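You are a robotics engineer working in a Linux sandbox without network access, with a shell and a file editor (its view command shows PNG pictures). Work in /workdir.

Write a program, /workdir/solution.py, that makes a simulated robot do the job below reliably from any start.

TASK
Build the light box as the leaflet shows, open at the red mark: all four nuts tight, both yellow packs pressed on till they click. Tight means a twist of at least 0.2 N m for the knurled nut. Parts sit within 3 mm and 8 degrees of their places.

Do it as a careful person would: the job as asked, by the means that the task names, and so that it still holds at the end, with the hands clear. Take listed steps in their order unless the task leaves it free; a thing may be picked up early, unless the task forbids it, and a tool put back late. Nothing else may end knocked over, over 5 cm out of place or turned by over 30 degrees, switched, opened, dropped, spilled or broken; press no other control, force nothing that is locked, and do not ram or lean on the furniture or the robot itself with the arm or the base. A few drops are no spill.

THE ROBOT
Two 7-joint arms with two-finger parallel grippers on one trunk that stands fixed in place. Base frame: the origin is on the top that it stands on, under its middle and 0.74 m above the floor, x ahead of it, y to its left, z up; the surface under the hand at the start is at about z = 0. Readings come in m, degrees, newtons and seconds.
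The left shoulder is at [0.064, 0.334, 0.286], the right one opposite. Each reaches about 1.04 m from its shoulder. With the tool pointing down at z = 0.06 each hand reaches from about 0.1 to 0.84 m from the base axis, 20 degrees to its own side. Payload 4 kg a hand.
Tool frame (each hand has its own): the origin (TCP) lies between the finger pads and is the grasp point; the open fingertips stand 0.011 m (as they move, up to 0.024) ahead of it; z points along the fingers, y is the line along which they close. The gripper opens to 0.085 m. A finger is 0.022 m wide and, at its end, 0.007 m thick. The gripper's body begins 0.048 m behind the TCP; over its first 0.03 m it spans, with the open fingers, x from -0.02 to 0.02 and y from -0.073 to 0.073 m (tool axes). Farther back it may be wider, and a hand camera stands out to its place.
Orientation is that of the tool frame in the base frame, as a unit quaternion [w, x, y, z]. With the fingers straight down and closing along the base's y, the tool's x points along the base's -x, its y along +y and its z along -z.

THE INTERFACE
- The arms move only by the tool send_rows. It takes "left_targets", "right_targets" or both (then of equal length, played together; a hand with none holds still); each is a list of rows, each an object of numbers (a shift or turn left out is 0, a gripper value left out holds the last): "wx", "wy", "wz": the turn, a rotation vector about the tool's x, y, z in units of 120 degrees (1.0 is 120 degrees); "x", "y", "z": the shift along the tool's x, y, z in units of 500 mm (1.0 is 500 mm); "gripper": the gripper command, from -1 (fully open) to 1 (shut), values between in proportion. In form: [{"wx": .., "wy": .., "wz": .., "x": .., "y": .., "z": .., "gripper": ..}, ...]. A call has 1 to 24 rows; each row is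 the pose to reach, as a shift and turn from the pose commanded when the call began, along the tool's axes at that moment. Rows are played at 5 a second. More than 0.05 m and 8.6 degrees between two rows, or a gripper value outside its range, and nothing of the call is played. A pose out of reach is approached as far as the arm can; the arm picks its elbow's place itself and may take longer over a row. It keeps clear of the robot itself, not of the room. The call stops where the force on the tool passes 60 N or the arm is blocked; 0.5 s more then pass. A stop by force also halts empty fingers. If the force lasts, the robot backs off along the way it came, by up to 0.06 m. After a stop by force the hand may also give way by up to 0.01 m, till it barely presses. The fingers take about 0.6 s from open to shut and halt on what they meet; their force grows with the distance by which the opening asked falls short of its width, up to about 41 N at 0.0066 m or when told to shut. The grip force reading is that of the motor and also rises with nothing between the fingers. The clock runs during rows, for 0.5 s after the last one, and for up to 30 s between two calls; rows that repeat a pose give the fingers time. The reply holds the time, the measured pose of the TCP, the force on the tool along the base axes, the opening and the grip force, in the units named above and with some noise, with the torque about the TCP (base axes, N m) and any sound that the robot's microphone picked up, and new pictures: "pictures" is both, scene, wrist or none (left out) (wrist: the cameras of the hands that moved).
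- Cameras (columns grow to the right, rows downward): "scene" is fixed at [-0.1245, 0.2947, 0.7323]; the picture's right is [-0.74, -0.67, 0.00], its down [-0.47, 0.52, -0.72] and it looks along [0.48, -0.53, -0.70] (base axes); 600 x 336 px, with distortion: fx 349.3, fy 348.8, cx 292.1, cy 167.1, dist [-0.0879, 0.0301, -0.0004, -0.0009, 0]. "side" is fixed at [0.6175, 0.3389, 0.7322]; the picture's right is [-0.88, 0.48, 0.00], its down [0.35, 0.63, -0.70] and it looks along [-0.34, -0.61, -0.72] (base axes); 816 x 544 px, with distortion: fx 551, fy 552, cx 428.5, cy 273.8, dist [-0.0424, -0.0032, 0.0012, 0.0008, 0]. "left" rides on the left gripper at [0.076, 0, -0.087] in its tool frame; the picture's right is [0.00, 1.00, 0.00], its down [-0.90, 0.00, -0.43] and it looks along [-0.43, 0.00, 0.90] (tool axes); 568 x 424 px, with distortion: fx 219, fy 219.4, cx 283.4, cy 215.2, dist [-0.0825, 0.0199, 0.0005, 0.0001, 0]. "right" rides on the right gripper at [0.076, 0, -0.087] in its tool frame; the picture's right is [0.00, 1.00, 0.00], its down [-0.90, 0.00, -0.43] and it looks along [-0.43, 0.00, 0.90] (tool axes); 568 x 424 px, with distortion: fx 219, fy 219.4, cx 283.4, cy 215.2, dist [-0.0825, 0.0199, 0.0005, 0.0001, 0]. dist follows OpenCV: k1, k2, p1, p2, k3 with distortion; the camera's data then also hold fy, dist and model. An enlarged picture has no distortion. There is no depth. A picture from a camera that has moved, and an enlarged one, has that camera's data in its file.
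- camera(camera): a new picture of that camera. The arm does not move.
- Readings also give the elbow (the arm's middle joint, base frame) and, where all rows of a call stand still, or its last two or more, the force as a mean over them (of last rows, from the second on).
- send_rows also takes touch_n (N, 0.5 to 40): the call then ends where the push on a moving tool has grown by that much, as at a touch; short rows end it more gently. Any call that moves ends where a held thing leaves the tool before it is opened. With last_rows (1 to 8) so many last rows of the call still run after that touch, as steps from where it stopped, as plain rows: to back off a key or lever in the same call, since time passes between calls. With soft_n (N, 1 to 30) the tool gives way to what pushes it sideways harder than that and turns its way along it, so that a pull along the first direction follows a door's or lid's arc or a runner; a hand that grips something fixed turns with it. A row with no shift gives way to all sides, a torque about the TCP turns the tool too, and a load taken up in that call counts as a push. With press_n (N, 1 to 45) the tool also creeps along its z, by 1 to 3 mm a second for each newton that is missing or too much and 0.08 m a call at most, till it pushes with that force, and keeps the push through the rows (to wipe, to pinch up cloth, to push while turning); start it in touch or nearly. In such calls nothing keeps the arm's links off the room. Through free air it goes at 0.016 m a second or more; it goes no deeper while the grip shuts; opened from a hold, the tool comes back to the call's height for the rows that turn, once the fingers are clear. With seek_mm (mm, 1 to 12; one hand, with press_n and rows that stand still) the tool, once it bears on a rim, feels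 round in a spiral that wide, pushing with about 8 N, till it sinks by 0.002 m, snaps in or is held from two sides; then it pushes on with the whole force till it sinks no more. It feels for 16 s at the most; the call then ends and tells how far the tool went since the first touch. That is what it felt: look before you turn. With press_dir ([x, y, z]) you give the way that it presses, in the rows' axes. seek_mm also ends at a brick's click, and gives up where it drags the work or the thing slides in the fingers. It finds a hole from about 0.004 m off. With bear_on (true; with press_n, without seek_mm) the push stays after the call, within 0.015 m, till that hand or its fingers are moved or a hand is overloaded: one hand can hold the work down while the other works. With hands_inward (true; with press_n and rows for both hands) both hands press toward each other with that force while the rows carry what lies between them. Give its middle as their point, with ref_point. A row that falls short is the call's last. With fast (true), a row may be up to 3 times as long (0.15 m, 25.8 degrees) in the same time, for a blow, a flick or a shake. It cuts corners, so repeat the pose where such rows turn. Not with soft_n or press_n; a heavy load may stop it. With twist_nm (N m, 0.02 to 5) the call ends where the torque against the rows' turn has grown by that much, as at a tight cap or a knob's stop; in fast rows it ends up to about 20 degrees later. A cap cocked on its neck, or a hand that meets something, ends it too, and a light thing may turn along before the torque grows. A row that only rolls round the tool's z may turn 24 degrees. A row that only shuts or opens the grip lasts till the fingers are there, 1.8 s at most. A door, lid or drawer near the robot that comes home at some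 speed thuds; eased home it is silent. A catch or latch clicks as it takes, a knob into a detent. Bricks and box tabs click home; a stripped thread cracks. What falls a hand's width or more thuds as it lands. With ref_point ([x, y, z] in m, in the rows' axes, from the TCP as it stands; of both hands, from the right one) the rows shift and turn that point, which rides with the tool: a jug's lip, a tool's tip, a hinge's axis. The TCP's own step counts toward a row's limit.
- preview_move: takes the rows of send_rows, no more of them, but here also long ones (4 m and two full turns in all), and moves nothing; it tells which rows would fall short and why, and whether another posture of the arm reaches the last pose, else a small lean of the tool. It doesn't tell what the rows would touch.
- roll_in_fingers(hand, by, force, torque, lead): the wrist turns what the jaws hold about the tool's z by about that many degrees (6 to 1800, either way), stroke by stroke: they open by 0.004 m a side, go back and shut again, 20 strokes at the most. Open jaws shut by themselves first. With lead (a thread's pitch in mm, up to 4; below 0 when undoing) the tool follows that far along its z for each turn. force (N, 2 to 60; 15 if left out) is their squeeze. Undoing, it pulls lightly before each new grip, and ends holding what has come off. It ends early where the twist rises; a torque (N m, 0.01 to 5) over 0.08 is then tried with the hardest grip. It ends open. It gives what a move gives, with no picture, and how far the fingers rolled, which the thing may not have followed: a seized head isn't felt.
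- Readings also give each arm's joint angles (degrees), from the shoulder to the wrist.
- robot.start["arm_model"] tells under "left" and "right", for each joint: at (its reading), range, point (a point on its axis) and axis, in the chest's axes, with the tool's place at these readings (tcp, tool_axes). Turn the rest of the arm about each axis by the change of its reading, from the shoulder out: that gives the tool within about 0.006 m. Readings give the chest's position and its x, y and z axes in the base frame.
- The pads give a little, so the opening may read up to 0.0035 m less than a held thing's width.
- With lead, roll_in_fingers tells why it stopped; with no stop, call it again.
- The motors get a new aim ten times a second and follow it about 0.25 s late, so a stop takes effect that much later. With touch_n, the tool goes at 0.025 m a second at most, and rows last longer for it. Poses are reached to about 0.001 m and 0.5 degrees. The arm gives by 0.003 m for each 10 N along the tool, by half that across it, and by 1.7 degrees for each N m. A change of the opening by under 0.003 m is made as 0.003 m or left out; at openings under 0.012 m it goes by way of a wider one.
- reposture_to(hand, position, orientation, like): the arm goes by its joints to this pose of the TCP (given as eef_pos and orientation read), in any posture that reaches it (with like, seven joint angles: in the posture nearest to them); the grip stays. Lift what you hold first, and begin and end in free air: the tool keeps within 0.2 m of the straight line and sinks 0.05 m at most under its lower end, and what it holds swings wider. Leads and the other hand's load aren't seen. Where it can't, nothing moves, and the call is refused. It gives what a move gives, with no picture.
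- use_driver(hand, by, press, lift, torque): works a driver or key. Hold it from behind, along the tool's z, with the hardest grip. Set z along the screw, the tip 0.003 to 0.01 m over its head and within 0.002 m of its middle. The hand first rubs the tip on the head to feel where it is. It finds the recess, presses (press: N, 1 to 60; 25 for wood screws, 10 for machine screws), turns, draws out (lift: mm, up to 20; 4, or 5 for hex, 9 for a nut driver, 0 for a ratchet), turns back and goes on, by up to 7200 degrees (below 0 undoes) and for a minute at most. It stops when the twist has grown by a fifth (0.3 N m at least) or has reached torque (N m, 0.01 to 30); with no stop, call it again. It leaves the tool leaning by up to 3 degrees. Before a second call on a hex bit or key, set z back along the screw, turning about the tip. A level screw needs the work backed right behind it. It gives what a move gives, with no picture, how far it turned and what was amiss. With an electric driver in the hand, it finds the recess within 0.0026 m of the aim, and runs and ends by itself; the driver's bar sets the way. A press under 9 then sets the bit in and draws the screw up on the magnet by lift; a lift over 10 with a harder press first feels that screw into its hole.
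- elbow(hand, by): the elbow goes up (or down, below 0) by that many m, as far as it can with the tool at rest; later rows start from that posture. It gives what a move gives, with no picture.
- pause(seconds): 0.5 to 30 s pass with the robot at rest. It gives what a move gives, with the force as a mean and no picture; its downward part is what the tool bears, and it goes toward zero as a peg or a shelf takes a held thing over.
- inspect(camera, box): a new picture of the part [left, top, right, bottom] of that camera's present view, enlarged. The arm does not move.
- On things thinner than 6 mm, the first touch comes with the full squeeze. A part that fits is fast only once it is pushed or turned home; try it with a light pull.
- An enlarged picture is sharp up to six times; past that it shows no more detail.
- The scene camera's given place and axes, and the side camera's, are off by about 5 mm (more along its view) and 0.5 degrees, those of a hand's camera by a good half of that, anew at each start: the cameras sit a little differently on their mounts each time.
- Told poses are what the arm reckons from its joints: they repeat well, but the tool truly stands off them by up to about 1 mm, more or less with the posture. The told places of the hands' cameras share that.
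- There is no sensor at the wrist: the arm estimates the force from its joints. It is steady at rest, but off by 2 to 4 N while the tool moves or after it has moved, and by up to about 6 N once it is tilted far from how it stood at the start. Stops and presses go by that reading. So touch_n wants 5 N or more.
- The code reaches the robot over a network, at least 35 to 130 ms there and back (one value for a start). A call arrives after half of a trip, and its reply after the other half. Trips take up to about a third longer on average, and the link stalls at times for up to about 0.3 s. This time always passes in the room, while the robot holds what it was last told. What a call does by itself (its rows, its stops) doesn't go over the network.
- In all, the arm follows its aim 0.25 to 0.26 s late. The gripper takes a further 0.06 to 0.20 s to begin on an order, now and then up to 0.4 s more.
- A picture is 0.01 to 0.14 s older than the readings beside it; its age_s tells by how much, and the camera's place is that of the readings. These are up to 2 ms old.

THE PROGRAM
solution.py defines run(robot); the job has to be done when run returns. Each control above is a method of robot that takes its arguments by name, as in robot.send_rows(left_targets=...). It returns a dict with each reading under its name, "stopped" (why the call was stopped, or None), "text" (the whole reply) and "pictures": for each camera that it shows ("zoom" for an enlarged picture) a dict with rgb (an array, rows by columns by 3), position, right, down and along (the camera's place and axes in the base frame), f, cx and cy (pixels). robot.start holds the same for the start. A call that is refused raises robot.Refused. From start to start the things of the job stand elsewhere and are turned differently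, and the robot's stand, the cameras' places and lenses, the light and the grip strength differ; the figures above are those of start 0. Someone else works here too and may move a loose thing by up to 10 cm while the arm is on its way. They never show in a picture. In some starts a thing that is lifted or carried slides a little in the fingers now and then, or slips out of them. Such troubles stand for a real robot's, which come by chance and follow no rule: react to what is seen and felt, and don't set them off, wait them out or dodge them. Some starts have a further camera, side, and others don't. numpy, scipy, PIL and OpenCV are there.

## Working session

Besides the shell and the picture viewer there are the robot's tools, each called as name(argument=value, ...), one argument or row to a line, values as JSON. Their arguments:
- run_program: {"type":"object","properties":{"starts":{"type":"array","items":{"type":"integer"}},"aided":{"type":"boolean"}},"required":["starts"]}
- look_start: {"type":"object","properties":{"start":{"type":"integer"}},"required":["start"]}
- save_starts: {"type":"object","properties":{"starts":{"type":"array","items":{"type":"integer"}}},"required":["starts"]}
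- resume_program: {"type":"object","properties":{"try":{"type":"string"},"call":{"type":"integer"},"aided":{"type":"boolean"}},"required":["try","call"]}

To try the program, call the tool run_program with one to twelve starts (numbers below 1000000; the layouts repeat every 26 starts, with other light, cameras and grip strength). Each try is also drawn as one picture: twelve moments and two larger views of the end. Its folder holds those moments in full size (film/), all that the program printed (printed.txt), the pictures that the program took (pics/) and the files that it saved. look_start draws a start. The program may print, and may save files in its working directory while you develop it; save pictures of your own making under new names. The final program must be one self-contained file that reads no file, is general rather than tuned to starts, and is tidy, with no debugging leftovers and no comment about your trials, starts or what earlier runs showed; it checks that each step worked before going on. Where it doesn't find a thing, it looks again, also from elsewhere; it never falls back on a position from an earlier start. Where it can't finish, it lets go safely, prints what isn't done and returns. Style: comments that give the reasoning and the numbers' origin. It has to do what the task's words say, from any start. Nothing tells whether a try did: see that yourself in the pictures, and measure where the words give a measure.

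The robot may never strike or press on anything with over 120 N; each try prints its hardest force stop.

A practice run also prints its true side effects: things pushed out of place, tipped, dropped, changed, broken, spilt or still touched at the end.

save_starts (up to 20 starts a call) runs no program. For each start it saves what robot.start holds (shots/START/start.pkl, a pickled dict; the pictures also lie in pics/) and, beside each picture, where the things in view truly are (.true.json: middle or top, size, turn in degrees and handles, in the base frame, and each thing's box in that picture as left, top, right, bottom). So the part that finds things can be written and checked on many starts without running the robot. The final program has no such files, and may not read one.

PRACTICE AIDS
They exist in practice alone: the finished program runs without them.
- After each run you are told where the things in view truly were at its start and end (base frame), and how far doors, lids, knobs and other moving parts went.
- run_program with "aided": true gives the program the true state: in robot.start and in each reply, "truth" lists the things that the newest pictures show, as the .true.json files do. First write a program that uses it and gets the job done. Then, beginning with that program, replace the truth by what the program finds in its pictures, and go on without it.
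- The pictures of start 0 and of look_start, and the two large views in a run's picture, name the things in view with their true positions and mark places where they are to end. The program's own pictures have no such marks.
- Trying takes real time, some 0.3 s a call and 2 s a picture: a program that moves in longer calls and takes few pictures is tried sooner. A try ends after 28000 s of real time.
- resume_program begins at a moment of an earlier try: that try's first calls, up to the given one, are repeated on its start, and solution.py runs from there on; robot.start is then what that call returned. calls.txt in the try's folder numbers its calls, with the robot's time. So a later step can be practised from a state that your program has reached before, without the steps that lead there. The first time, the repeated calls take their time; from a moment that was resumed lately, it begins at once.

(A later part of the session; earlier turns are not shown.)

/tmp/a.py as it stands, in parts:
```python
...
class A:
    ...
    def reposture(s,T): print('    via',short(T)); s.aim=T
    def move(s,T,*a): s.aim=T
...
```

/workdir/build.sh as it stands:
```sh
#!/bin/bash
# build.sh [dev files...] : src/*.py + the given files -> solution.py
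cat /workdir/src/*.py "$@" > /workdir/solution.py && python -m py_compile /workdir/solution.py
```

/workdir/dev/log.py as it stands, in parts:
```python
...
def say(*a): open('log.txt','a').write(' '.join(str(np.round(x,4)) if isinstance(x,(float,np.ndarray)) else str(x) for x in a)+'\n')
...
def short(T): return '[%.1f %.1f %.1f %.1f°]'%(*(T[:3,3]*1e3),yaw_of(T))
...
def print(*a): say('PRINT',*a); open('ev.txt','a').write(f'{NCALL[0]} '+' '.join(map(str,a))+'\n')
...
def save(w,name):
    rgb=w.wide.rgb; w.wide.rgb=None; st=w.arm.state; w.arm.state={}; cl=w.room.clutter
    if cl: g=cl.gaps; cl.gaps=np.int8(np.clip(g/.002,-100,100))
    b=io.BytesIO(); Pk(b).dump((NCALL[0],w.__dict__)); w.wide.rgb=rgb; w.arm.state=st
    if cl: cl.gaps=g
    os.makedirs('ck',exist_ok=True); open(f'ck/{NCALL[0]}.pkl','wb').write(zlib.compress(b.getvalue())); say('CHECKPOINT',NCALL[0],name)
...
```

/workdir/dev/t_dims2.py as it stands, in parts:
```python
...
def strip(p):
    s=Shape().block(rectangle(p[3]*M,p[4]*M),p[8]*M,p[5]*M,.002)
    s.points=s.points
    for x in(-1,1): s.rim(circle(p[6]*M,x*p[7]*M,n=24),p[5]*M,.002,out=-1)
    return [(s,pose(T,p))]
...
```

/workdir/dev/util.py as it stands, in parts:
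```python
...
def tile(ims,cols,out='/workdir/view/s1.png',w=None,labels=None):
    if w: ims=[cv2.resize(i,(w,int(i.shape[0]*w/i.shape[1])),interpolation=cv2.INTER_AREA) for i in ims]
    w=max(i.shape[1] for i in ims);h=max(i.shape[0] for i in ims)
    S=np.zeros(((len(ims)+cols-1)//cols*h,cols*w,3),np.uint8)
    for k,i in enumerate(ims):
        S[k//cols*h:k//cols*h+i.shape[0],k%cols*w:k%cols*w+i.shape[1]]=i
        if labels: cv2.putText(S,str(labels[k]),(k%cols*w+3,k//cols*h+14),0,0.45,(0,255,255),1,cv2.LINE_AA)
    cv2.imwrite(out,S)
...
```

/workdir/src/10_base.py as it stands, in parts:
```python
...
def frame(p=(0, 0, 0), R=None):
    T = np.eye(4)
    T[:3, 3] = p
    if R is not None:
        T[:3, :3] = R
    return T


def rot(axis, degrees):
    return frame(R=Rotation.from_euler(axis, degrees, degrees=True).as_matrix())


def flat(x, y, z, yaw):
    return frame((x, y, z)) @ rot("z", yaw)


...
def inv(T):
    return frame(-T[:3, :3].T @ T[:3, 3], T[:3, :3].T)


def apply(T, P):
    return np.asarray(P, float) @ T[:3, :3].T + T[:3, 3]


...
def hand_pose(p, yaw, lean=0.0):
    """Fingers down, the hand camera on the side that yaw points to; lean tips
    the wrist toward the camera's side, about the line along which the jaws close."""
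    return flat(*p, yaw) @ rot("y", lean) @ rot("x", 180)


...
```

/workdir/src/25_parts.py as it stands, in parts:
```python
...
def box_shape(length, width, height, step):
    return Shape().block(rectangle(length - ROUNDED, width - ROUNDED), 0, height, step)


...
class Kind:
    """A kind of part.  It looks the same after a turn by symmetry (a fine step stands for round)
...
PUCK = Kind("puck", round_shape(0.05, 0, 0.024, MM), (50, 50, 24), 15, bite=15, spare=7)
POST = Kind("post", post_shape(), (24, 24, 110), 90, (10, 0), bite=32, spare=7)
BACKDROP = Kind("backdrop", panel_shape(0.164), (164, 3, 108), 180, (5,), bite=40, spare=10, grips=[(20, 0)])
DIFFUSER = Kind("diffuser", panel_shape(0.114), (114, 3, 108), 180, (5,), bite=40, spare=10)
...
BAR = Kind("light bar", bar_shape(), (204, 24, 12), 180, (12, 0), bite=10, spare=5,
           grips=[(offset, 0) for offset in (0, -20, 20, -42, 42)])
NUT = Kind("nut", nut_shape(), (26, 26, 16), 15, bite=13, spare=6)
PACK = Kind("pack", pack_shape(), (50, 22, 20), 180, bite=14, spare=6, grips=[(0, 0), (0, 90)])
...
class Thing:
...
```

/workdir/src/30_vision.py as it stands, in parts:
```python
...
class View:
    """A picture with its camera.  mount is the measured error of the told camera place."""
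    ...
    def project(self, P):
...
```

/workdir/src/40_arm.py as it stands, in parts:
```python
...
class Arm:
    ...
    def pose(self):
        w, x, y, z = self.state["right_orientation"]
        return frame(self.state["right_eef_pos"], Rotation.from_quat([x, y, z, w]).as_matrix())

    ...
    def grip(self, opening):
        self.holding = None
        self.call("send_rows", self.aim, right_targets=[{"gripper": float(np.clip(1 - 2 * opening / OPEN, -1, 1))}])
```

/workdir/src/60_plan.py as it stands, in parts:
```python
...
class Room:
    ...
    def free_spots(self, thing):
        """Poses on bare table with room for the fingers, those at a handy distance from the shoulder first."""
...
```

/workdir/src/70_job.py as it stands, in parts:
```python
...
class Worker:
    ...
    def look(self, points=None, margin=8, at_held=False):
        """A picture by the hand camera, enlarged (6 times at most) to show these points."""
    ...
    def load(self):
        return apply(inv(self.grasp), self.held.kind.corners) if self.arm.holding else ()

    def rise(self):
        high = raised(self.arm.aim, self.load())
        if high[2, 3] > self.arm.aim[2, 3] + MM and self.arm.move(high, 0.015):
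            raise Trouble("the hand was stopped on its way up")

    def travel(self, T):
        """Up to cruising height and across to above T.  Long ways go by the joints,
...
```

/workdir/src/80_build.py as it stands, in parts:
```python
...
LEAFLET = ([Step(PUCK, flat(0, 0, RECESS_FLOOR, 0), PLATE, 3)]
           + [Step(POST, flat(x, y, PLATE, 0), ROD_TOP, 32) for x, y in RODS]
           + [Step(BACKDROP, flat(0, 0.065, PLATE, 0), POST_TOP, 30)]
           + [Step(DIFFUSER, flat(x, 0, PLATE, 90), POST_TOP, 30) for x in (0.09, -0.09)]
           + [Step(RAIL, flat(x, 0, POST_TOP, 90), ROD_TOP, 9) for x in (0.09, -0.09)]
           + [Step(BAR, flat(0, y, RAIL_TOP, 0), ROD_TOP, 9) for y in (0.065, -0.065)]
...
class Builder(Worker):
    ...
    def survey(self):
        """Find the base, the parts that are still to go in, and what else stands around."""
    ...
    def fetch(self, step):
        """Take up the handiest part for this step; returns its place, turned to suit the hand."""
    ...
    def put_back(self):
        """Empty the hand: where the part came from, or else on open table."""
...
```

run_program(
  starts=[7,8,11,14,15,17,18,19,20,21],
  aided=true,
)

```text
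start 7: the program ran to its end; ended at 348 s after 194 calls; force stops 0; side effects: none; picture: runs/026_start7/film.png
truly, at the start (base frame, m): light box base middle [0.422, -0.125, 0.078], turned -82.0 degrees; grooved post middle [0.488, -0.314, 0.065], turned -98.0 degrees; grooved post middle [0.479, -0.383, 0.065], turned -98.0 degrees; grooved post middle [0.425, -0.305, 0.065], turned -98.0 degrees; grooved post middle [0.415, -0.375, 0.065], turned -98.0 degrees; diffuser panel middle [0.388, 0.134, 0.059], turned -85.0 degrees; diffuser panel middle [0.428, 0.138, 0.059], turned -85.0 degrees; backdrop panel middle [0.468, 0.141, 0.059], turned -85.0 degrees; sample puck middle [0.458, -0.495, 0.012], turned 122.0 degrees; top rail middle [0.23, 0.076, 0.016], turned -95.0 degrees; light bar middle [0.162, -0.037, 0.008], turned -92.0 degrees; top rail middle [0.286, 0.071, 0.016], turned -95.0 degrees; light bar middle [0.294, -0.128, 0.02], turned -90.0 degrees; knurled nut middle [0.206, -0.298, 0.008], turned -73.0 degrees; knurled nut middle [0.216, -0.354, 0.008], turned -138.0 degrees; knurled nut middle [0.174, -0.178, 0.008], turned -139.0 degrees
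truly, at the end (base frame, m): light box base middle [0.422, -0.125, 0.078], turned -82.0 degrees; grooved post middle [0.488, -0.314, 0.065], turned -98.0 degrees; grooved post middle [0.527, -0.338, 0.012], turned -2.0 degrees; grooved post middle [0.425, -0.305, 0.065], turned -98.0 degrees; grooved post middle [0.464, -0.349, 0.029], turned 178.0 degrees; diffuser panel middle [0.388, 0.134, 0.059], turned -85.0 degrees; diffuser panel middle [0.428, 0.138, 0.059], turned -85.0 degrees; backdrop panel middle [0.54, 0.165, 0.002], turned -85.0 degrees; sample puck middle [0.458, -0.495, 0.012], turned 122.0 degrees; top rail middle [0.256, 0.075, 0.019], turned -95.0 degrees; light bar middle [0.162, -0.037, 0.008], turned -92.0 degrees; top rail middle [0.286, 0.071, 0.016], turned -95.0 degrees; light bar middle [0.289, -0.127, 0.023], turned -80.0 degrees; knurled nut middle [0.206, -0.298, 0.008], turned -73.0 degrees; knurled nut middle [0.216, -0.354, 0.008], turned -138.0 degrees; knurled nut middle [0.113, -0.19, 0.008], turned -3.0 degrees
left 8 calls 181 t 347.2 events 21

start 8: the program ran to its end; ended at 406 s after 224 calls; force stops 0; side effects: box bar0 was dropped, not set down; box nut1 was dropped, not set down; box nut2 was dropped, not set down; box puck was dropped, not set down; picture: runs/026_start8/film.png
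truly, at the start (base frame, m): light box base middle [0.435, -0.025, 0.078], turned -90.0 degrees; grooved post middle [0.479, -0.233, 0.065], turned -91.0 degrees; grooved post middle [0.478, -0.303, 0.065], turned -91.0 degrees; grooved post middle [0.415, -0.232, 0.065], turned -91.0 degrees; grooved post middle [0.414, -0.302, 0.065], turned -91.0 degrees; diffuser panel middle [0.363, 0.201, 0.059], turned -96.0 degrees; diffuser panel middle [0.403, 0.197, 0.059], turned -96.0 degrees; backdrop panel middle [0.442, 0.193, 0.059], turned -96.0 degrees; sample puck middle [0.227, -0.393, 0.012], turned 72.0 degrees; top rail middle [0.216, 0.24, 0.016], turned -110.0 degrees; light bar middle [0.215, -0.013, 0.02], turned -58.0 degrees; top rail middle [0.268, 0.22, 0.016], turned -110.0 degrees; light bar middle [0.261, 0.016, 0.02], turned -58.0 degrees; knurled nut middle [0.157, -0.216, 0.008], turned -169.0 degrees; knurled nut middle [0.319, -0.36, 0.008], turned -86.0 degrees; knurled nut middle [0.256, -0.214, 0.008], turned -77.0 degrees
truly, at the end (base frame, m): light box base middle [0.436, -0.026, 0.078], turned -91.0 degrees; grooved post middle [0.479, -0.233, 0.065], turned -91.0 degrees; grooved post middle [0.421, -0.267, 0.022], turned -112.0 degrees; grooved post middle [0.415, -0.232, 0.065], turned -91.0 degrees; grooved post middle [0.499, -0.32, 0.021], turned -1.0 degrees; diffuser panel middle [0.361, 0.2, 0.059], turned -95.0 degrees; diffuser panel middle [0.403, 0.197, 0.059], turned -95.0 degrees; backdrop panel middle [0.442, 0.193, 0.059], turned -95.0 degrees; sample puck middle [0.213, -0.399, 0.025], turned 116.0 degrees; top rail middle [0.217, 0.239, 0.016], turned -109.0 degrees; light bar middle [0.208, -0.008, 0.02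], turned -57.0 degrees; top rail middle [0.27, 0.224, 0.019], turned -107.0 degrees; light bar middle [0.255, 0.017, 0.02], turned -57.0 degrees; knurled nut middle [0.157, -0.216, 0.008], turned -169.0 degrees; knurled nut middle [0.273, 0.035, 0.008], turned -23.0 degrees; knurled nut middle [0.379, 0.012, 0.022], turned -11.0 degrees
left 8 calls 209 t 405.8 events 23

start 11: the program ran to its end; ended at 393 s after 214 calls; force stops 0; side effects: none; picture: runs/026_start11/film.png
truly, at the start (base frame, m): light box base middle [0.418, -0.223, 0.078], turned -91.0 degrees; grooved post middle [0.499, -0.382, 0.065], turned -98.0 degrees; grooved post middle [0.489, -0.451, 0.065], turned -98.0 degrees; grooved post middle [0.436, -0.373, 0.065], turned -98.0 degrees; grooved post middle [0.426, -0.442, 0.065], turned -98.0 degrees; diffuser panel middle [0.416, 0.029, 0.059], turned -88.0 degrees; diffuser panel middle [0.456, 0.031, 0.059], turned -88.0 degrees; backdrop panel middle [0.496, 0.033, 0.059], turned -88.0 degrees; sample puck middle [0.17, -0.356, 0.012], turned 94.0 degrees; top rail middle [0.269, 0.048, 0.016], turned -84.0 degrees; light bar middle [0.244, -0.205, 0.02], turned -87.0 degrees; top rail middle [0.325, 0.055, 0.016], turned -84.0 degrees; light bar middle [0.297, -0.202, 0.02], turned -87.0 degrees; knurled nut middle [0.323, -0.545, 0.008], turned -94.0 degrees; knurled nut middle [0.089, -0.468, 0.008], turned 24.0 degrees; knurled nut middle [0.254, -0.385, 0.008], turned -71.0 degrees
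truly, at the end (base frame, m): light box base middle [0.418, -0.223, 0.078], turned -91.0 degrees; grooved post middle [0.499, -0.382, 0.065], turned -99.0 degrees; grooved post middle [0.412, -0.478, 0.018], turned -79.0 degrees; grooved post middle [0.436, -0.373, 0.065], turned -99.0 degrees; grooved post middle [0.35, -0.427, 0.012], turned -81.0 degrees; diffuser panel middle [0.416, 0.029, 0.059], turned -88.0 degrees; diffuser panel middle [0.456, 0.031, 0.059], turned -88.0 degrees; backdrop panel middle [0.499, 0.033, 0.069], turned -88.0 degrees; sample puck middle [0.183, -0.356, 0.012], turned 94.0 degrees; top rail middle [0.241, 0.048, 0.013], turned -53.0 degrees; light bar middle [0.244, -0.205, 0.02], turned -87.0 degrees; top rail middle [0.325, 0.055, 0.016], turned -83.0 degrees; light bar middle [0.474, -0.204, 0.022], turned -59.0 degrees; knurled nut middle [0.323, -0.545, 0.008], turned -94.0 degrees; knurled nut middle [0.089, -0.468, 0.008], turned 24.0 degrees; knurled nut middle [0.254, -0.385, 0.008], turned -71.0 degrees
left 8 calls 200 t 392.4 events 18

start 14: the program ran to its end; ended at 334 s after 182 calls; force stops 0; side effects: box nut1 was dropped, not set down; box back was dropped, not set down; box nut3 was dropped, not set down; box post1 was dropped, not set down; picture: runs/026_start14/film.png
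truly, at the start (base frame, m): light box base middle [0.414, -0.224, 0.078], turned -99.0 degrees; grooved post middle [0.491, -0.418, 0.065], turned -109.0 degrees; grooved post middle [0.469, -0.485, 0.065], turned -109.0 degrees; grooved post middle [0.431, -0.398, 0.065], turned -109.0 degrees; grooved post middle [0.408, -0.464, 0.065], turned -109.0 degrees; diffuser panel middle [0.363, 0.022, 0.059], turned -87.0 degrees; diffuser panel middle [0.403, 0.024, 0.059], turned -87.0 degrees; backdrop panel middle [0.443, 0.026, 0.059], turned -87.0 degrees; sample puck middle [0.328, -0.558, 0.012], turned 108.0 degrees; top rail middle [0.201, -0.001, 0.016], turned -87.0 degrees; light bar middle [0.16, -0.255, 0.008], turned -89.0 degrees; top rail middle [0.257, 0.002, 0.016], turned -87.0 degrees; light bar middle [0.275, -0.218, 0.02], turned -90.0 degrees; knurled nut middle [0.228, -0.374, 0.008], turned -18.0 degrees; knurled nut middle [0.253, -0.564, 0.008], turned 64.0 degrees; knurled nut middle [0.285, -0.384, 0.008], turned -115.0 degrees
truly, at the end (base frame, m): light box base middle [0.414, -0.224, 0.078], turned -99.0 degrees; grooved post middle [0.491, -0.418, 0.065], turned -108.0 degrees; grooved post middle [0.291, -0.209, 0.012], turned 12.0 degrees; grooved post middle [0.431, -0.397, 0.065], turned -110.0 degrees; grooved post middle [0.461, -0.399, 0.022], turned 80.0 degrees; diffuser panel middle [0.366, 0.023, 0.059], turned -87.0 degrees; diffuser panel middle [0.406, 0.025, 0.059], turned -87.0 degrees; backdrop panel middle [0.45, 0.026, 0.069], turned -88.0 degrees; sample puck middle [0.328, -0.558, 0.012], turned 108.0 degrees; top rail middle [0.199, -0.004, 0.019], turned -89.0 degrees; light bar middle [0.16, -0.255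, 0.008], turned -89.0 degrees; top rail middle [0.256, 0.003, 0.016], turned -85.0 degrees; light bar middle [0.255, -0.224, 0.02], turned -79.0 degrees; knurled nut middle [0.228, -0.374, 0.008], turned -18.0 degrees; knurled nut middle [0.195, -0.114, 0.013], turned -43.0 degrees; knurled nut middle [0.285, -0.384, 0.008], turned -115.0 degrees
left 8 calls 171 t 333.1 events 21

start 15: the program ran to its end; ended at 423 s after 232 calls; force stops 0; side effects: box rail0 was dropped, not set down; box post1 was dropped, not set down; box puck was dropped, not set down; box post3 was dropped, not set down; box nut2 was dropped, not set down; picture: runs/026_start15/film.png
truly, at the start (base frame, m): light box base middle [0.411, -0.05, 0.078], turned -95.0 degrees; grooved post middle [0.471, -0.205, 0.065], turned -80.0 degrees; grooved post middle [0.484, -0.274, 0.065], turned -80.0 degrees; grooved post middle [0.408, -0.217, 0.065], turned -80.0 degrees; grooved post middle [0.421, -0.286, 0.065], turned -80.0 degrees; diffuser panel middle [0.393, 0.245, 0.059], turned -79.0 degrees; diffuser panel middle [0.432, 0.252, 0.059], turned -79.0 degrees; backdrop panel middle [0.471, 0.26, 0.059], turned -79.0 degrees; sample puck middle [0.15, -0.122, 0.012], turned -171.0 degrees; top rail middle [0.188, 0.192, 0.016], turned -105.0 degrees; light bar middle [0.218, -0.068, 0.02], turned -89.0 degrees; top rail middle [0.242, 0.177, 0.016], turned -105.0 degrees; light bar middle [0.272, -0.068, 0.02], turned -89.0 degrees; knurled nut middle [0.077, -0.105, 0.008], turned 71.0 degrees; knurled nut middle [0.076, -0.224, 0.008], turned 47.0 degrees; knurled nut middle [0.263, -0.222, 0.008], turned 85.0 degrees
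truly, at the end (base frame, m): light box base middle [0.411, -0.05, 0.078], turned -95.0 degrees; grooved post middle [0.471, -0.206, 0.065], turned -80.0 degrees; grooved post middle [0.318, 0.155, 0.012], turned -153.0 degrees; grooved post middle [0.408, -0.217, 0.065], turned -80.0 degrees; grooved post middle [0.181, 0.065, 0.012], turned -154.0 degrees; diffuser panel middle [0.34, 0.229, 0.026], turned -80.0 degrees; diffuser panel middle [0.432, 0.252, 0.059], turned -79.0 degrees; backdrop panel middle [0.471, 0.26, 0.059], turned -79.0 degrees; sample puck middle [0.413, -0.111, 0.026], turned 95.0 degrees; top rail middle [0.406, -0.176, 0.009], turned -179.0 degrees; light bar middle [0.205, -0.072, 0.023], turned -76.0 degrees; top rail middle [0.241, 0.176, 0.016], turned -108.0 degrees; light bar middle [0.272, -0.067, 0.02], turned -89.0 degrees; knurled nut middle [0.077, -0.105, 0.008], turned 71.0 degrees; knurled nut middle [0.315, 0.044, 0.008], turned 1.0 degrees; knurled nut middle [0.176, -0.393, 0.013], turned 67.0 degrees
left 8 calls 218 t 422.3 events 22

start 17: the program ran to its end; ended at 416 s after 223 calls; force stops 0; side effects: none; picture: runs/026_start17/film.png
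truly, at the start (base frame, m): light box base middle [0.44, -0.058, 0.078], turned -90.0 degrees; grooved post middle [0.487, -0.213, 0.065], turned -92.0 degrees; grooved post middle [0.485, -0.283, 0.065], turned -92.0 degrees; grooved post middle [0.423, -0.211, 0.065], turned -92.0 degrees; grooved post middle [0.421, -0.281, 0.065], turned -92.0 degrees; diffuser panel middle [0.388, 0.195, 0.059], turned -74.0 degrees; diffuser panel middle [0.427, 0.206, 0.059], turned -74.0 degrees; backdrop panel middle [0.465, 0.217, 0.059], turned -74.0 degrees; sample puck middle [0.491, -0.355, 0.012], turned 163.0 degrees; top rail middle [0.236, 0.186, 0.016], turned -111.0 degrees; light bar middle [0.216, -0.046, 0.02], turned -89.0 degrees; top rail middle [0.288, 0.166, 0.016], turned -111.0 degrees; light bar middle [0.161, -0.008, 0.008], turned -93.0 degrees; knurled nut middle [0.282, -0.161, 0.008], turned -91.0 degrees; knurled nut middle [0.192, -0.223, 0.008], turned -78.0 degrees; knurled nut middle [0.371, -0.278, 0.008], turned 7.0 degrees
truly, at the end (base frame, m): 
left 8 calls 208 t 415.1 events 10

start 18: the program ran to its end; ended at 416 s after 240 calls; force stops 0; side effects: box post3 was dropped, not set down; box post1 was dropped, not set down; box nut1 was dropped, not set down; box nut2 was dropped, not set down; picture: runs/026_start18/film.png
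truly, at the start (base frame, m): light box base middle [0.419, -0.02, 0.078], turned -99.0 degrees; grooved post middle [0.503, -0.195, 0.065], turned -89.0 degrees; grooved post middle [0.504, -0.265, 0.065], turned -89.0 degrees; grooved post middle [0.439, -0.196, 0.065], turned -89.0 degrees; grooved post middle [0.44, -0.266, 0.065], turned -89.0 degrees; diffuser panel middle [0.365, 0.23, 0.059], turned -89.0 degrees; diffuser panel middle [0.405, 0.231, 0.059], turned -89.0 degrees; backdrop panel middle [0.445, 0.232, 0.059], turned -89.0 degrees; sample puck middle [0.424, -0.355, 0.012], turned -35.0 degrees; top rail middle [0.159, 0.202, 0.016], turned -110.0 degrees; light bar middle [0.186, -0.017, 0.02], turned -103.0 degrees; top rail middle [0.211, 0.183, 0.016], turned -110.0 degrees; light bar middle [0.238, -0.03, 0.02], turned -103.0 degrees; knurled nut middle [0.135, -0.174, 0.008], turned -123.0 degrees; knurled nut middle [0.242, -0.185, 0.008], turned -53.0 degrees; knurled nut middle [0.341, -0.273, 0.008], turned -73.0 degrees
truly, at the end (base frame, m): 
left 8 calls 225 t 416.0 events 10

start 19: the program ran to its end; ended at 373 s after 203 calls; force stops 0; side effects: box puck was dropped, not set down; box back was dropped, not set down; box post2 was dropped, not set down; box nut3 was dropped, not set down; box bar0 was dropped, not set down; box rail0 was dropped, not set down; picture: runs/026_start19/film.png
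truly, at the start (base frame, m): light box base middle [0.422, -0.038, 0.078], turned -97.0 degrees; grooved post middle [0.48, -0.252, 0.065], turned -79.0 degrees; grooved post middle [0.494, -0.321, 0.065], turned -79.0 degrees; grooved post middle [0.418, -0.265, 0.065], turned -79.0 degrees; grooved post middle [0.431, -0.333, 0.065], turned -79.0 degrees; diffuser panel middle [0.408, 0.188, 0.059], turned -90.0 degrees; diffuser panel middle [0.448, 0.188, 0.059], turned -90.0 degrees; backdrop panel middle [0.488, 0.188, 0.059], turned -90.0 degrees; sample puck middle [0.141, -0.098, 0.012], turned 149.0 degrees; top rail middle [0.244, 0.197, 0.016], turned -65.0 degrees; light bar middle [0.22, -0.01, 0.02], turned -81.0 degrees; top rail middle [0.295, 0.221, 0.016], turned -65.0 degrees; light bar middle [0.273, -0.001, 0.02], turned -81.0 degrees; knurled nut middle [0.203, -0.205, 0.008], turned 165.0 degrees; knurled nut middle [0.133, -0.254, 0.008], turned 45.0 degrees; knurled nut middle [0.259, -0.203, 0.008], turned -163.0 degrees
truly, at the end (base frame, m): 
left 8 calls 190 t 372.1 events 10

start 20: the program ran to its end; ended at 393 s after 222 calls; force stops 0; side effects: none; picture: runs/026_start20/film.png
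truly, at the start (base frame, m): light box base middle [0.403, -0.178, 0.078], turned -89.0 degrees; grooved post middle [0.488, -0.363, 0.065], turned -102.0 degrees; grooved post middle [0.473, -0.431, 0.065], turned -102.0 degrees; grooved post middle [0.425, -0.349, 0.065], turned -102.0 degrees; grooved post middle [0.41, -0.418, 0.065], turned -102.0 degrees; diffuser panel middle [0.371, 0.079, 0.059], turned -83.0 degrees; diffuser panel middle [0.411, 0.084, 0.059], turned -83.0 degrees; backdrop panel middle [0.451, 0.089, 0.059], turned -83.0 degrees; sample puck middle [0.475, -0.52, 0.012], turned 71.0 degrees; top rail middle [0.24, 0.087, 0.016], turned -80.0 degrees; light bar middle [0.23, -0.18, 0.02], turned -90.0 degrees; top rail middle [0.295, 0.096, 0.016], turned -80.0 degrees; light bar middle [0.171, 0.0, 0.008], turned -89.0 degrees; knurled nut middle [0.144, -0.202, 0.008], turned 176.0 degrees; knurled nut middle [0.139, -0.396, 0.008], turned 59.0 degrees; knurled nut middle [0.277, -0.322, 0.008], turned -5.0 degrees
truly, at the end (base frame, m): light box base middle [0.403, -0.178, 0.078], turned -89.0 degrees; grooved post middle [0.487, -0.363, 0.065], turned -104.0 degrees; grooved post middle [0.46, -0.388, 0.063], turned -126.0 degrees; grooved post middle [0.421, -0.348, 0.066], turned -100.0 degrees; grooved post middle [0.313, -0.439, 0.012], turned -99.0 degrees; diffuser panel middle [0.371, 0.079, 0.059], turned -83.0 degrees; diffuser panel middle [0.411, 0.084, 0.059], turned -83.0 degrees; backdrop panel middle [0.456, 0.089, 0.059], turned -83.0 degrees; sample puck middle [0.365, -0.348, 0.012], turned -30.0 degrees; top rail middle [0.245, 0.085, 0.021], turned -58.0 degrees; light bar middle [0.228, -0.181, 0.023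], turned -93.0 degrees; top rail middle [0.295, 0.096, 0.016], turned -80.0 degrees; light bar middle [0.171, 0.0, 0.008], turned -89.0 degrees; knurled nut middle [0.144, -0.202, 0.008], turned 176.0 degrees; knurled nut middle [0.139, -0.396, 0.008], turned 59.0 degrees; knurled nut middle [0.27, -0.324, 0.008], turned 131.0 degrees
left 8 calls 207 t 392.6 events 14

start 21: the program ran to its end; ended at 393 s after 213 calls; force stops 0; side effects: box puck was dropped, not set down; box post3 was dropped, not set down; box nut2 was dropped, not set down; box post2 was dropped, not set down; box rail0 was dropped, not set down; picture: runs/026_start21/film.png
truly, at the start (base frame, m): light box base middle [0.433, -0.184, 0.078], turned -87.0 degrees; grooved post middle [0.484, -0.353, 0.065], turned -96.0 degrees; grooved post middle [0.476, -0.422, 0.065], turned -96.0 degrees; grooved post middle [0.42, -0.345, 0.065], turned -96.0 degrees; grooved post middle [0.413, -0.415, 0.065], turned -96.0 degrees; diffuser panel middle [0.409, 0.056, 0.059], turned -79.0 degrees; diffuser panel middle [0.449, 0.063, 0.059], turned -79.0 degrees; backdrop panel middle [0.488, 0.071, 0.059], turned -79.0 degrees; sample puck middle [0.112, -0.235, 0.012], turned 80.0 degrees; top rail middle [0.261, 0.037, 0.016], turned -100.0 degrees; light bar middle [0.221, -0.16, 0.02], turned -90.0 degrees; top rail middle [0.316, 0.027, 0.016], turned -100.0 degrees; light bar middle [0.174, 0.078, 0.008], turned 87.0 degrees; knurled nut middle [0.225, -0.394, 0.008], turned -49.0 degrees; knurled nut middle [0.213, -0.313, 0.008], turned 171.0 degrees; knurled nut middle [0.286, -0.363, 0.008], turned -74.0 degrees
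truly, at the end (base frame, m): light box base middle [0.433, -0.184, 0.078], turned -87.0 degrees; grooved post middle [0.484, -0.353, 0.065], turned -96.0 degrees; grooved post middle [0.476, -0.422, 0.065], turned -96.0 degrees; grooved post middle [0.364, -0.098, 0.069], turned -89.0 degrees; grooved post middle [0.379, -0.052, 0.026], turned -66.0 degrees; diffuser panel middle [0.432, 0.063, 0.072], turned -81.0 degrees; diffuser panel middle [0.454, 0.064, 0.059], turned -79.0 degrees; backdrop panel middle [0.488, 0.071, 0.059], turned -79.0 degrees; sample puck middle [0.123, -0.284, 0.025], turned -172.0 degrees; top rail middle [0.268, 0.036, 0.02], turned -111.0 degrees; light bar middle [0.221, -0.16, 0.02], turned -90.0 degrees; top rail middle [0.315, 0.028, 0.016], turned -101.0 degrees; light bar middle [0.187, 0.149, 0.008], turned 87.0 degrees; knurled nut middle [0.225, -0.394, 0.008], turned -49.0 degrees; knurled nut middle [0.213, -0.313, 0.008], turned 171.0 degrees; knurled nut middle [0.4, -0.067, 0.013], turned 93.0 degrees
left 8 calls 200 t 392.9 events 22
```

```bash
cd /workdir && cat runs/026_start*/ev.txt | grep -v odd | python -c "
import sys,re,collections
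D=collections.defaultdict(list)
for l in sys.stdin:
    m=re.match(r'(light bar|\w+) (rise|box) \((\S+) (\S+) (\S+)\) \[\(np.float64\((\S+)\), (\d+), \[(\S+), (\S+), (\S+)\]',l)
    if m: D[m.group(1)].append('%s%.0f:d%.0f/t%s/z%.0f'%(m.group(2)[0],float(m.group(5)),float(m.group(6))*1e3,m.group(7),float(m.group(10))*1e3))
    elif 'pack' not in l and '[]' not in l: print(l.strip()[:120])
for k,v in D.items(): print(k,' '.join(v))
"; cat > /tmp/c.py <<'EOF'
exec(open('/workdir/dev/util.py').read())
ims=[]
for s in (7,8,11,14,15,21):
    f=sorted(glob.glob(f'/workdir/runs/026_start{s}/views*.pkl'),key=lambda f:int(f.split('views')[-1][:-4]))[-1]
    V,_=pickle.load(open(f,'rb')); 
    ims.append(V[4]['rgb'][:300,:,::-1])
tile([cv2.resize(i,None,fx=1.4,fy=1.4) for i in ims],2)
EOF
python /tmp/c.py
```

```text
46 nut the fingers met something at the nut
70 puck the hand was stopped on its way up
74 light bar the light bar isn't where it was
100 light bar the light bar isn't where it was
73 puck the puck isn't where it was
nut r65:d56/t0/z8 b204:d279/t0/z8 b203:d95/t49/z12 r97:d142/t90/z13 b198:d476/t90/z13 r47:d4/t0/z8 b200:d160/t0/z8 b203:d228/t0/z8 r178:d6/t0/z8 r59:d144/t0/z8 b199:d37/t90/z13 r162:d78/t0/z8 r95:d48/t180/z8 b201:d41/t180/z22 b204:d58/t180/z22
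puck r47:d7/t0/z12 b196:d74/t180/z26 b196:d174/t0/z12 b197:d309/t90/z25 r190:d15/t90/z25
light bar b196:d6/t0/z22 r59:d2/t2/z23 r54:d4/t2/z23 r116:d2/t2/z23 r139:d8/t0/z20
rail r121:d20/t11/z13 r84:d3/t11/z19 b196:d19/t163/z9 r76:d1/t0/z21 r136:d4/t11/z20 r64:d35/t166/z19 r104:d4/t14/z19
post r109:d68/t94/z18 r67:d36/t94/z18 r108:d73/t90/z22 b195:d100/t90/z12 b195:d100/t90/z12 b196:d98/t90/z12 r86:d93/t90/z12 r92:d39/t38/z63 b195:d1/t0/z69 b196:d35/t80/z26 r146:d58/t90/z12 r124:d50/t83/z29 r100:d58/t90/z22 r120:d39/t90/z22
backdrop r160:d3/t7/z69 r190:d6/t7/z69 r87:d2/t5/z59 r135:d76/t90/z2
diffuser r54:d59/t91/z26 r91:d25/t24/z72 r141:d3/t5/z59
```

View /workdir/view/s1.png

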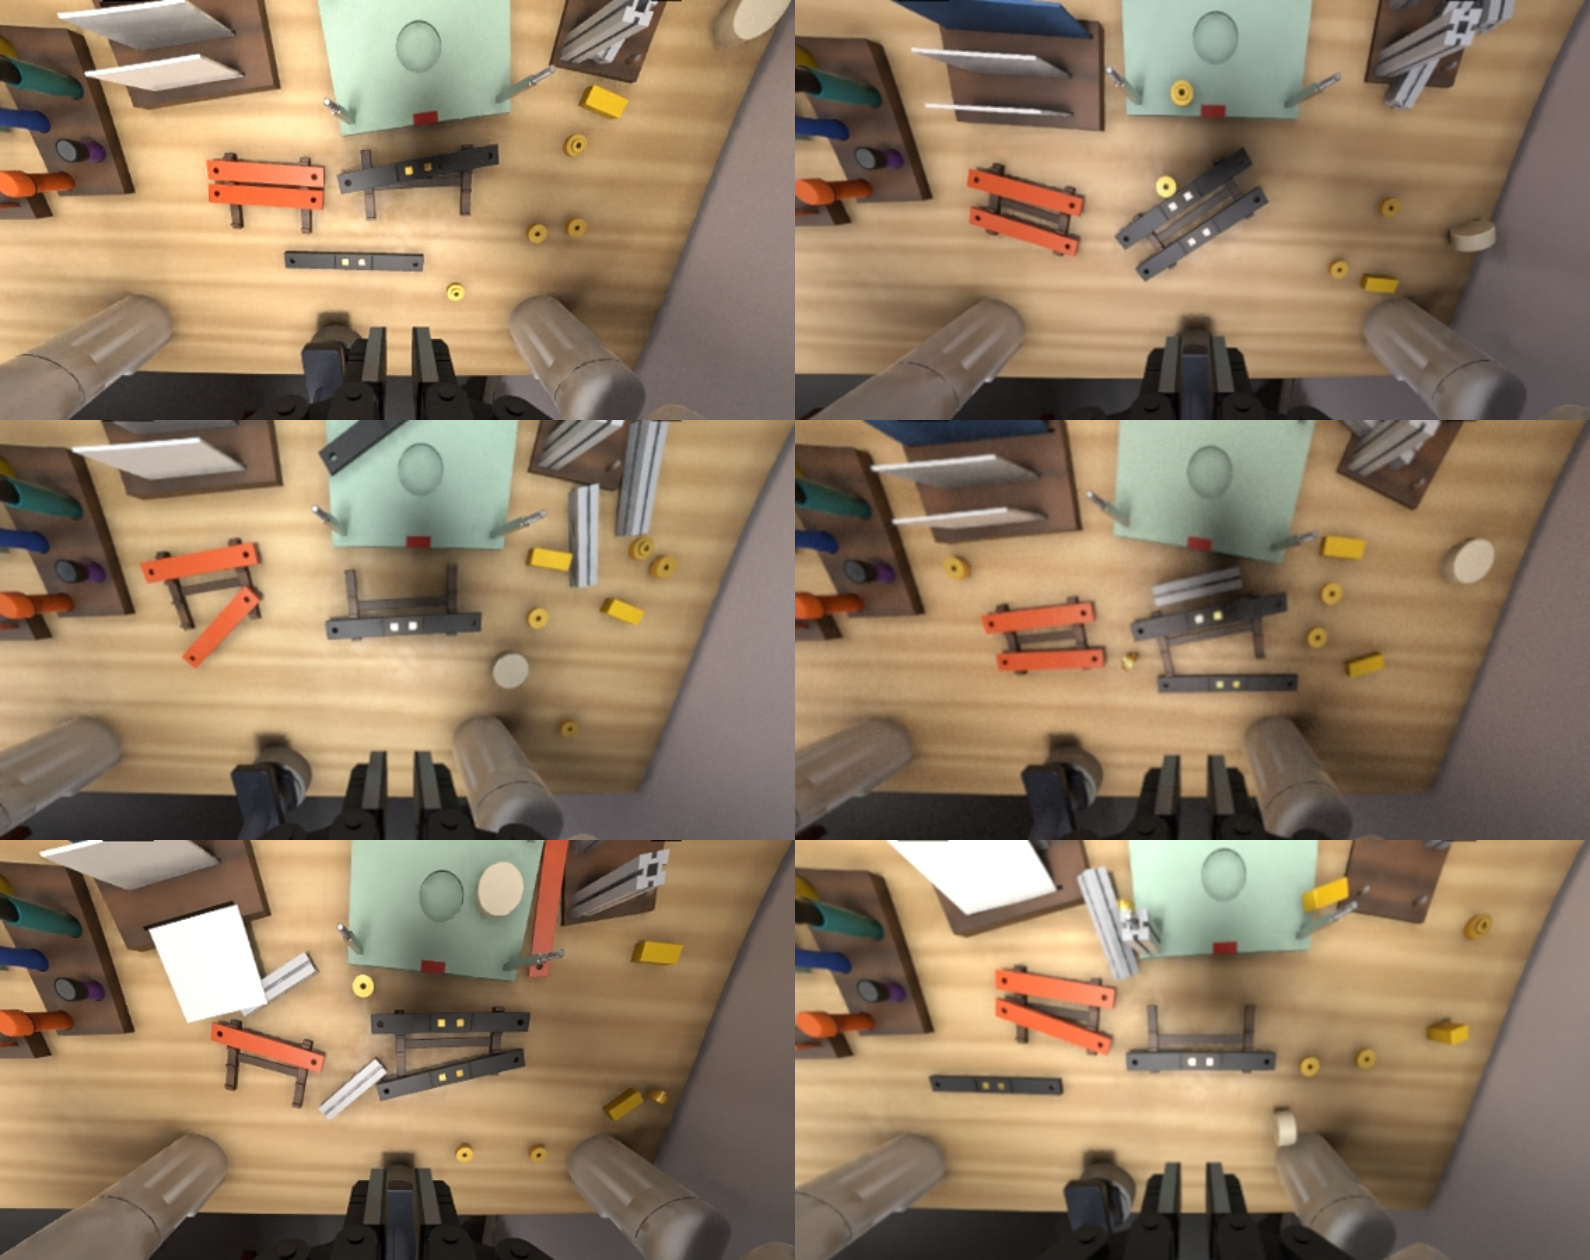

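```bash
cd /workdir
cat > dev/x15.py <<'EOF'
def main(w):
    arm,room=w.arm,w.room; R=arm.robot.r
    arm.reposture(hand_pose([0.35, 0.47, 0.31], 90, 42), "left"); say(arm.state['left_joint angles'],arm.state['left_eef_pos'])
    w.survey()
    wide=View(R.camera(camera='left')['pictures']['left'])
    def shot(P,name):
        uv=wide.project(P); lo,hi=uv.min(0)-8,uv.max(0)+8; size=wide.size
        half=np.clip(((hi-lo)/size).max(),1/6,1)*size/2; mid=np.clip((lo+hi)/2,half,size-half)
        cv2.imwrite(name+'.png',R.inspect(camera='left',box=np.rint(np.r_[mid-half,mid+half]).astype(int).tolist())['pictures']['zoom']['rgb'][...,::-1])
    for kind in (NUT,PACK,BAR,PUCK,POST,BACKDROP):
        step=[s for s in LEAFLET if s.kind is kind][0]
        w.fetch(step)
        for i,(yaw,lean) in enumerate(((0,0),(180,0),(-90,55)) if kind is BACKDROP else ((-90,55),)):
            w.travel(hand_pose([.35,.1 if kind in(BACKDROP,BAR) else .25,.42 if lean else .3],yaw,lean))
            shot(apply(arm.pose@inv(w.grasp),kind.corners),f'{kind.name}{i}')
        w.put_back()
    # lay a diffuser flat
    t=[t for t in room.loose if t.kind is DIFFUSER][0]
    big=Kind('x',box_shape(.12,.12,.003,.01),(121,120,3),180)
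    S=next(room.free_spots(Thing(big,flat(.3,-.1,0,0)))); say('SPOT',short(S))
    w.fetch([s for s in LEAFLET if s.kind is DIFFUSER][0])
    foot=flat(S[0,3]+.055,S[1,3],.003,90)
    w.travel(foot@w.grasp); arm.move(foot@w.grasp,.01,touch_n=8); arm.move(foot@rot('x',-45)@w.grasp,.02); arm.grip(.03)
    arm.move(arm.aim@frame([0,0,-.08]),.01); arm.grip(.06); w.rise()
    w.travel(hand_pose(S[:3,3],0)); w.look()
    for t in arm.state['truth']:
        if 'diffuser' in t['name']: say(t)
    save(w,'flat')
EOF
./build.sh dev/log.py dev/x15.py
```

```text
(no output)
```

run_program(
  starts=[6],
  aided=true,
)

```text
start 6: the program ran to its end; ended at 109 s after 39 calls; force stops 0; side effects: box nut3 is still touched; picture: runs/027_start6/film.png
truly, at the start (base frame, m): light box base middle [0.424, -0.13, 0.078], turned -94.0 degrees; grooved post middle [0.5, -0.298, 0.065], turned -92.0 degrees; grooved post middle [0.497, -0.368, 0.065], turned -92.0 degrees; grooved post middle [0.436, -0.295, 0.065], turned -92.0 degrees; grooved post middle [0.433, -0.365, 0.065], turned -92.0 degrees; diffuser panel middle [0.406, 0.107, 0.059], turned -99.0 degrees; diffuser panel middle [0.446, 0.101, 0.059], turned -99.0 degrees; backdrop panel middle [0.486, 0.095, 0.059], turned -99.0 degrees; sample puck middle [0.43, -0.468, 0.012], turned 145.0 degrees; top rail middle [0.196, 0.091, 0.016], turned -52.0 degrees; light bar middle [0.234, -0.106, 0.02], turned -94.0 degrees; top rail middle [0.241, 0.125, 0.016], turned -52.0 degrees; light bar middle [0.14, -0.165, 0.008], turned -116.0 degrees; knurled nut middle [0.287, -0.218, 0.008], turned 164.0 degrees; knurled nut middle [0.121, -0.406, 0.008], turned -94.0 degrees; knurled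 nut middle [0.234, -0.254, 0.008], turned -31.0 degrees
truly, at the end (base frame, m): light box base middle [0.424, -0.13, 0.078], turned -94.0 degrees; grooved post middle [0.5, -0.298, 0.065], turned -92.0 degrees; grooved post middle [0.497, -0.368, 0.065], turned -92.0 degrees; grooved post middle [0.436, -0.295, 0.065], turned -92.0 degrees; grooved post middle [0.433, -0.365, 0.065], turned -92.0 degrees; diffuser panel middle [0.406, 0.107, 0.059], turned -99.0 degrees; diffuser panel middle [0.446, 0.101, 0.059], turned -99.0 degrees; backdrop panel middle [0.486, 0.095, 0.059], turned -99.0 degrees; sample puck middle [0.43, -0.468, 0.012], turned 145.0 degrees; top rail middle [0.196, 0.091, 0.016], turned -52.0 degrees; light bar middle [0.234, -0.106, 0.02], turned -94.0 degrees; top rail middle [0.241, 0.125, 0.016], turned -52.0 degrees; light bar middle [0.14, -0.165, 0.008], turned -116.0 degrees; knurled nut middle [0.287, -0.218, 0.008], turned 164.0 degrees; knurled nut middle [0.121, -0.406, 0.008], turned -94.0 degrees; knurled nut middle [0.234, -0.254, 0.008], turned -31.0 degrees
CRASH else -1).tolist())
                     ^^^^^^^^^^^^^^^^^^^^^^^^^^^^^^^^^^^^^^^^^^^^^^^^^^^^^^^^^^^^^^^^^^^^^^^^^^^^^^^^^
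  File "solution.py", line 559, in call
    raise Refused(f"{control} was refused: {refusal}")
<run_path>.Refused: reposture_to was refused: it found no way there; nothing moved

left 18 calls 36 t 108.4 events 0
```

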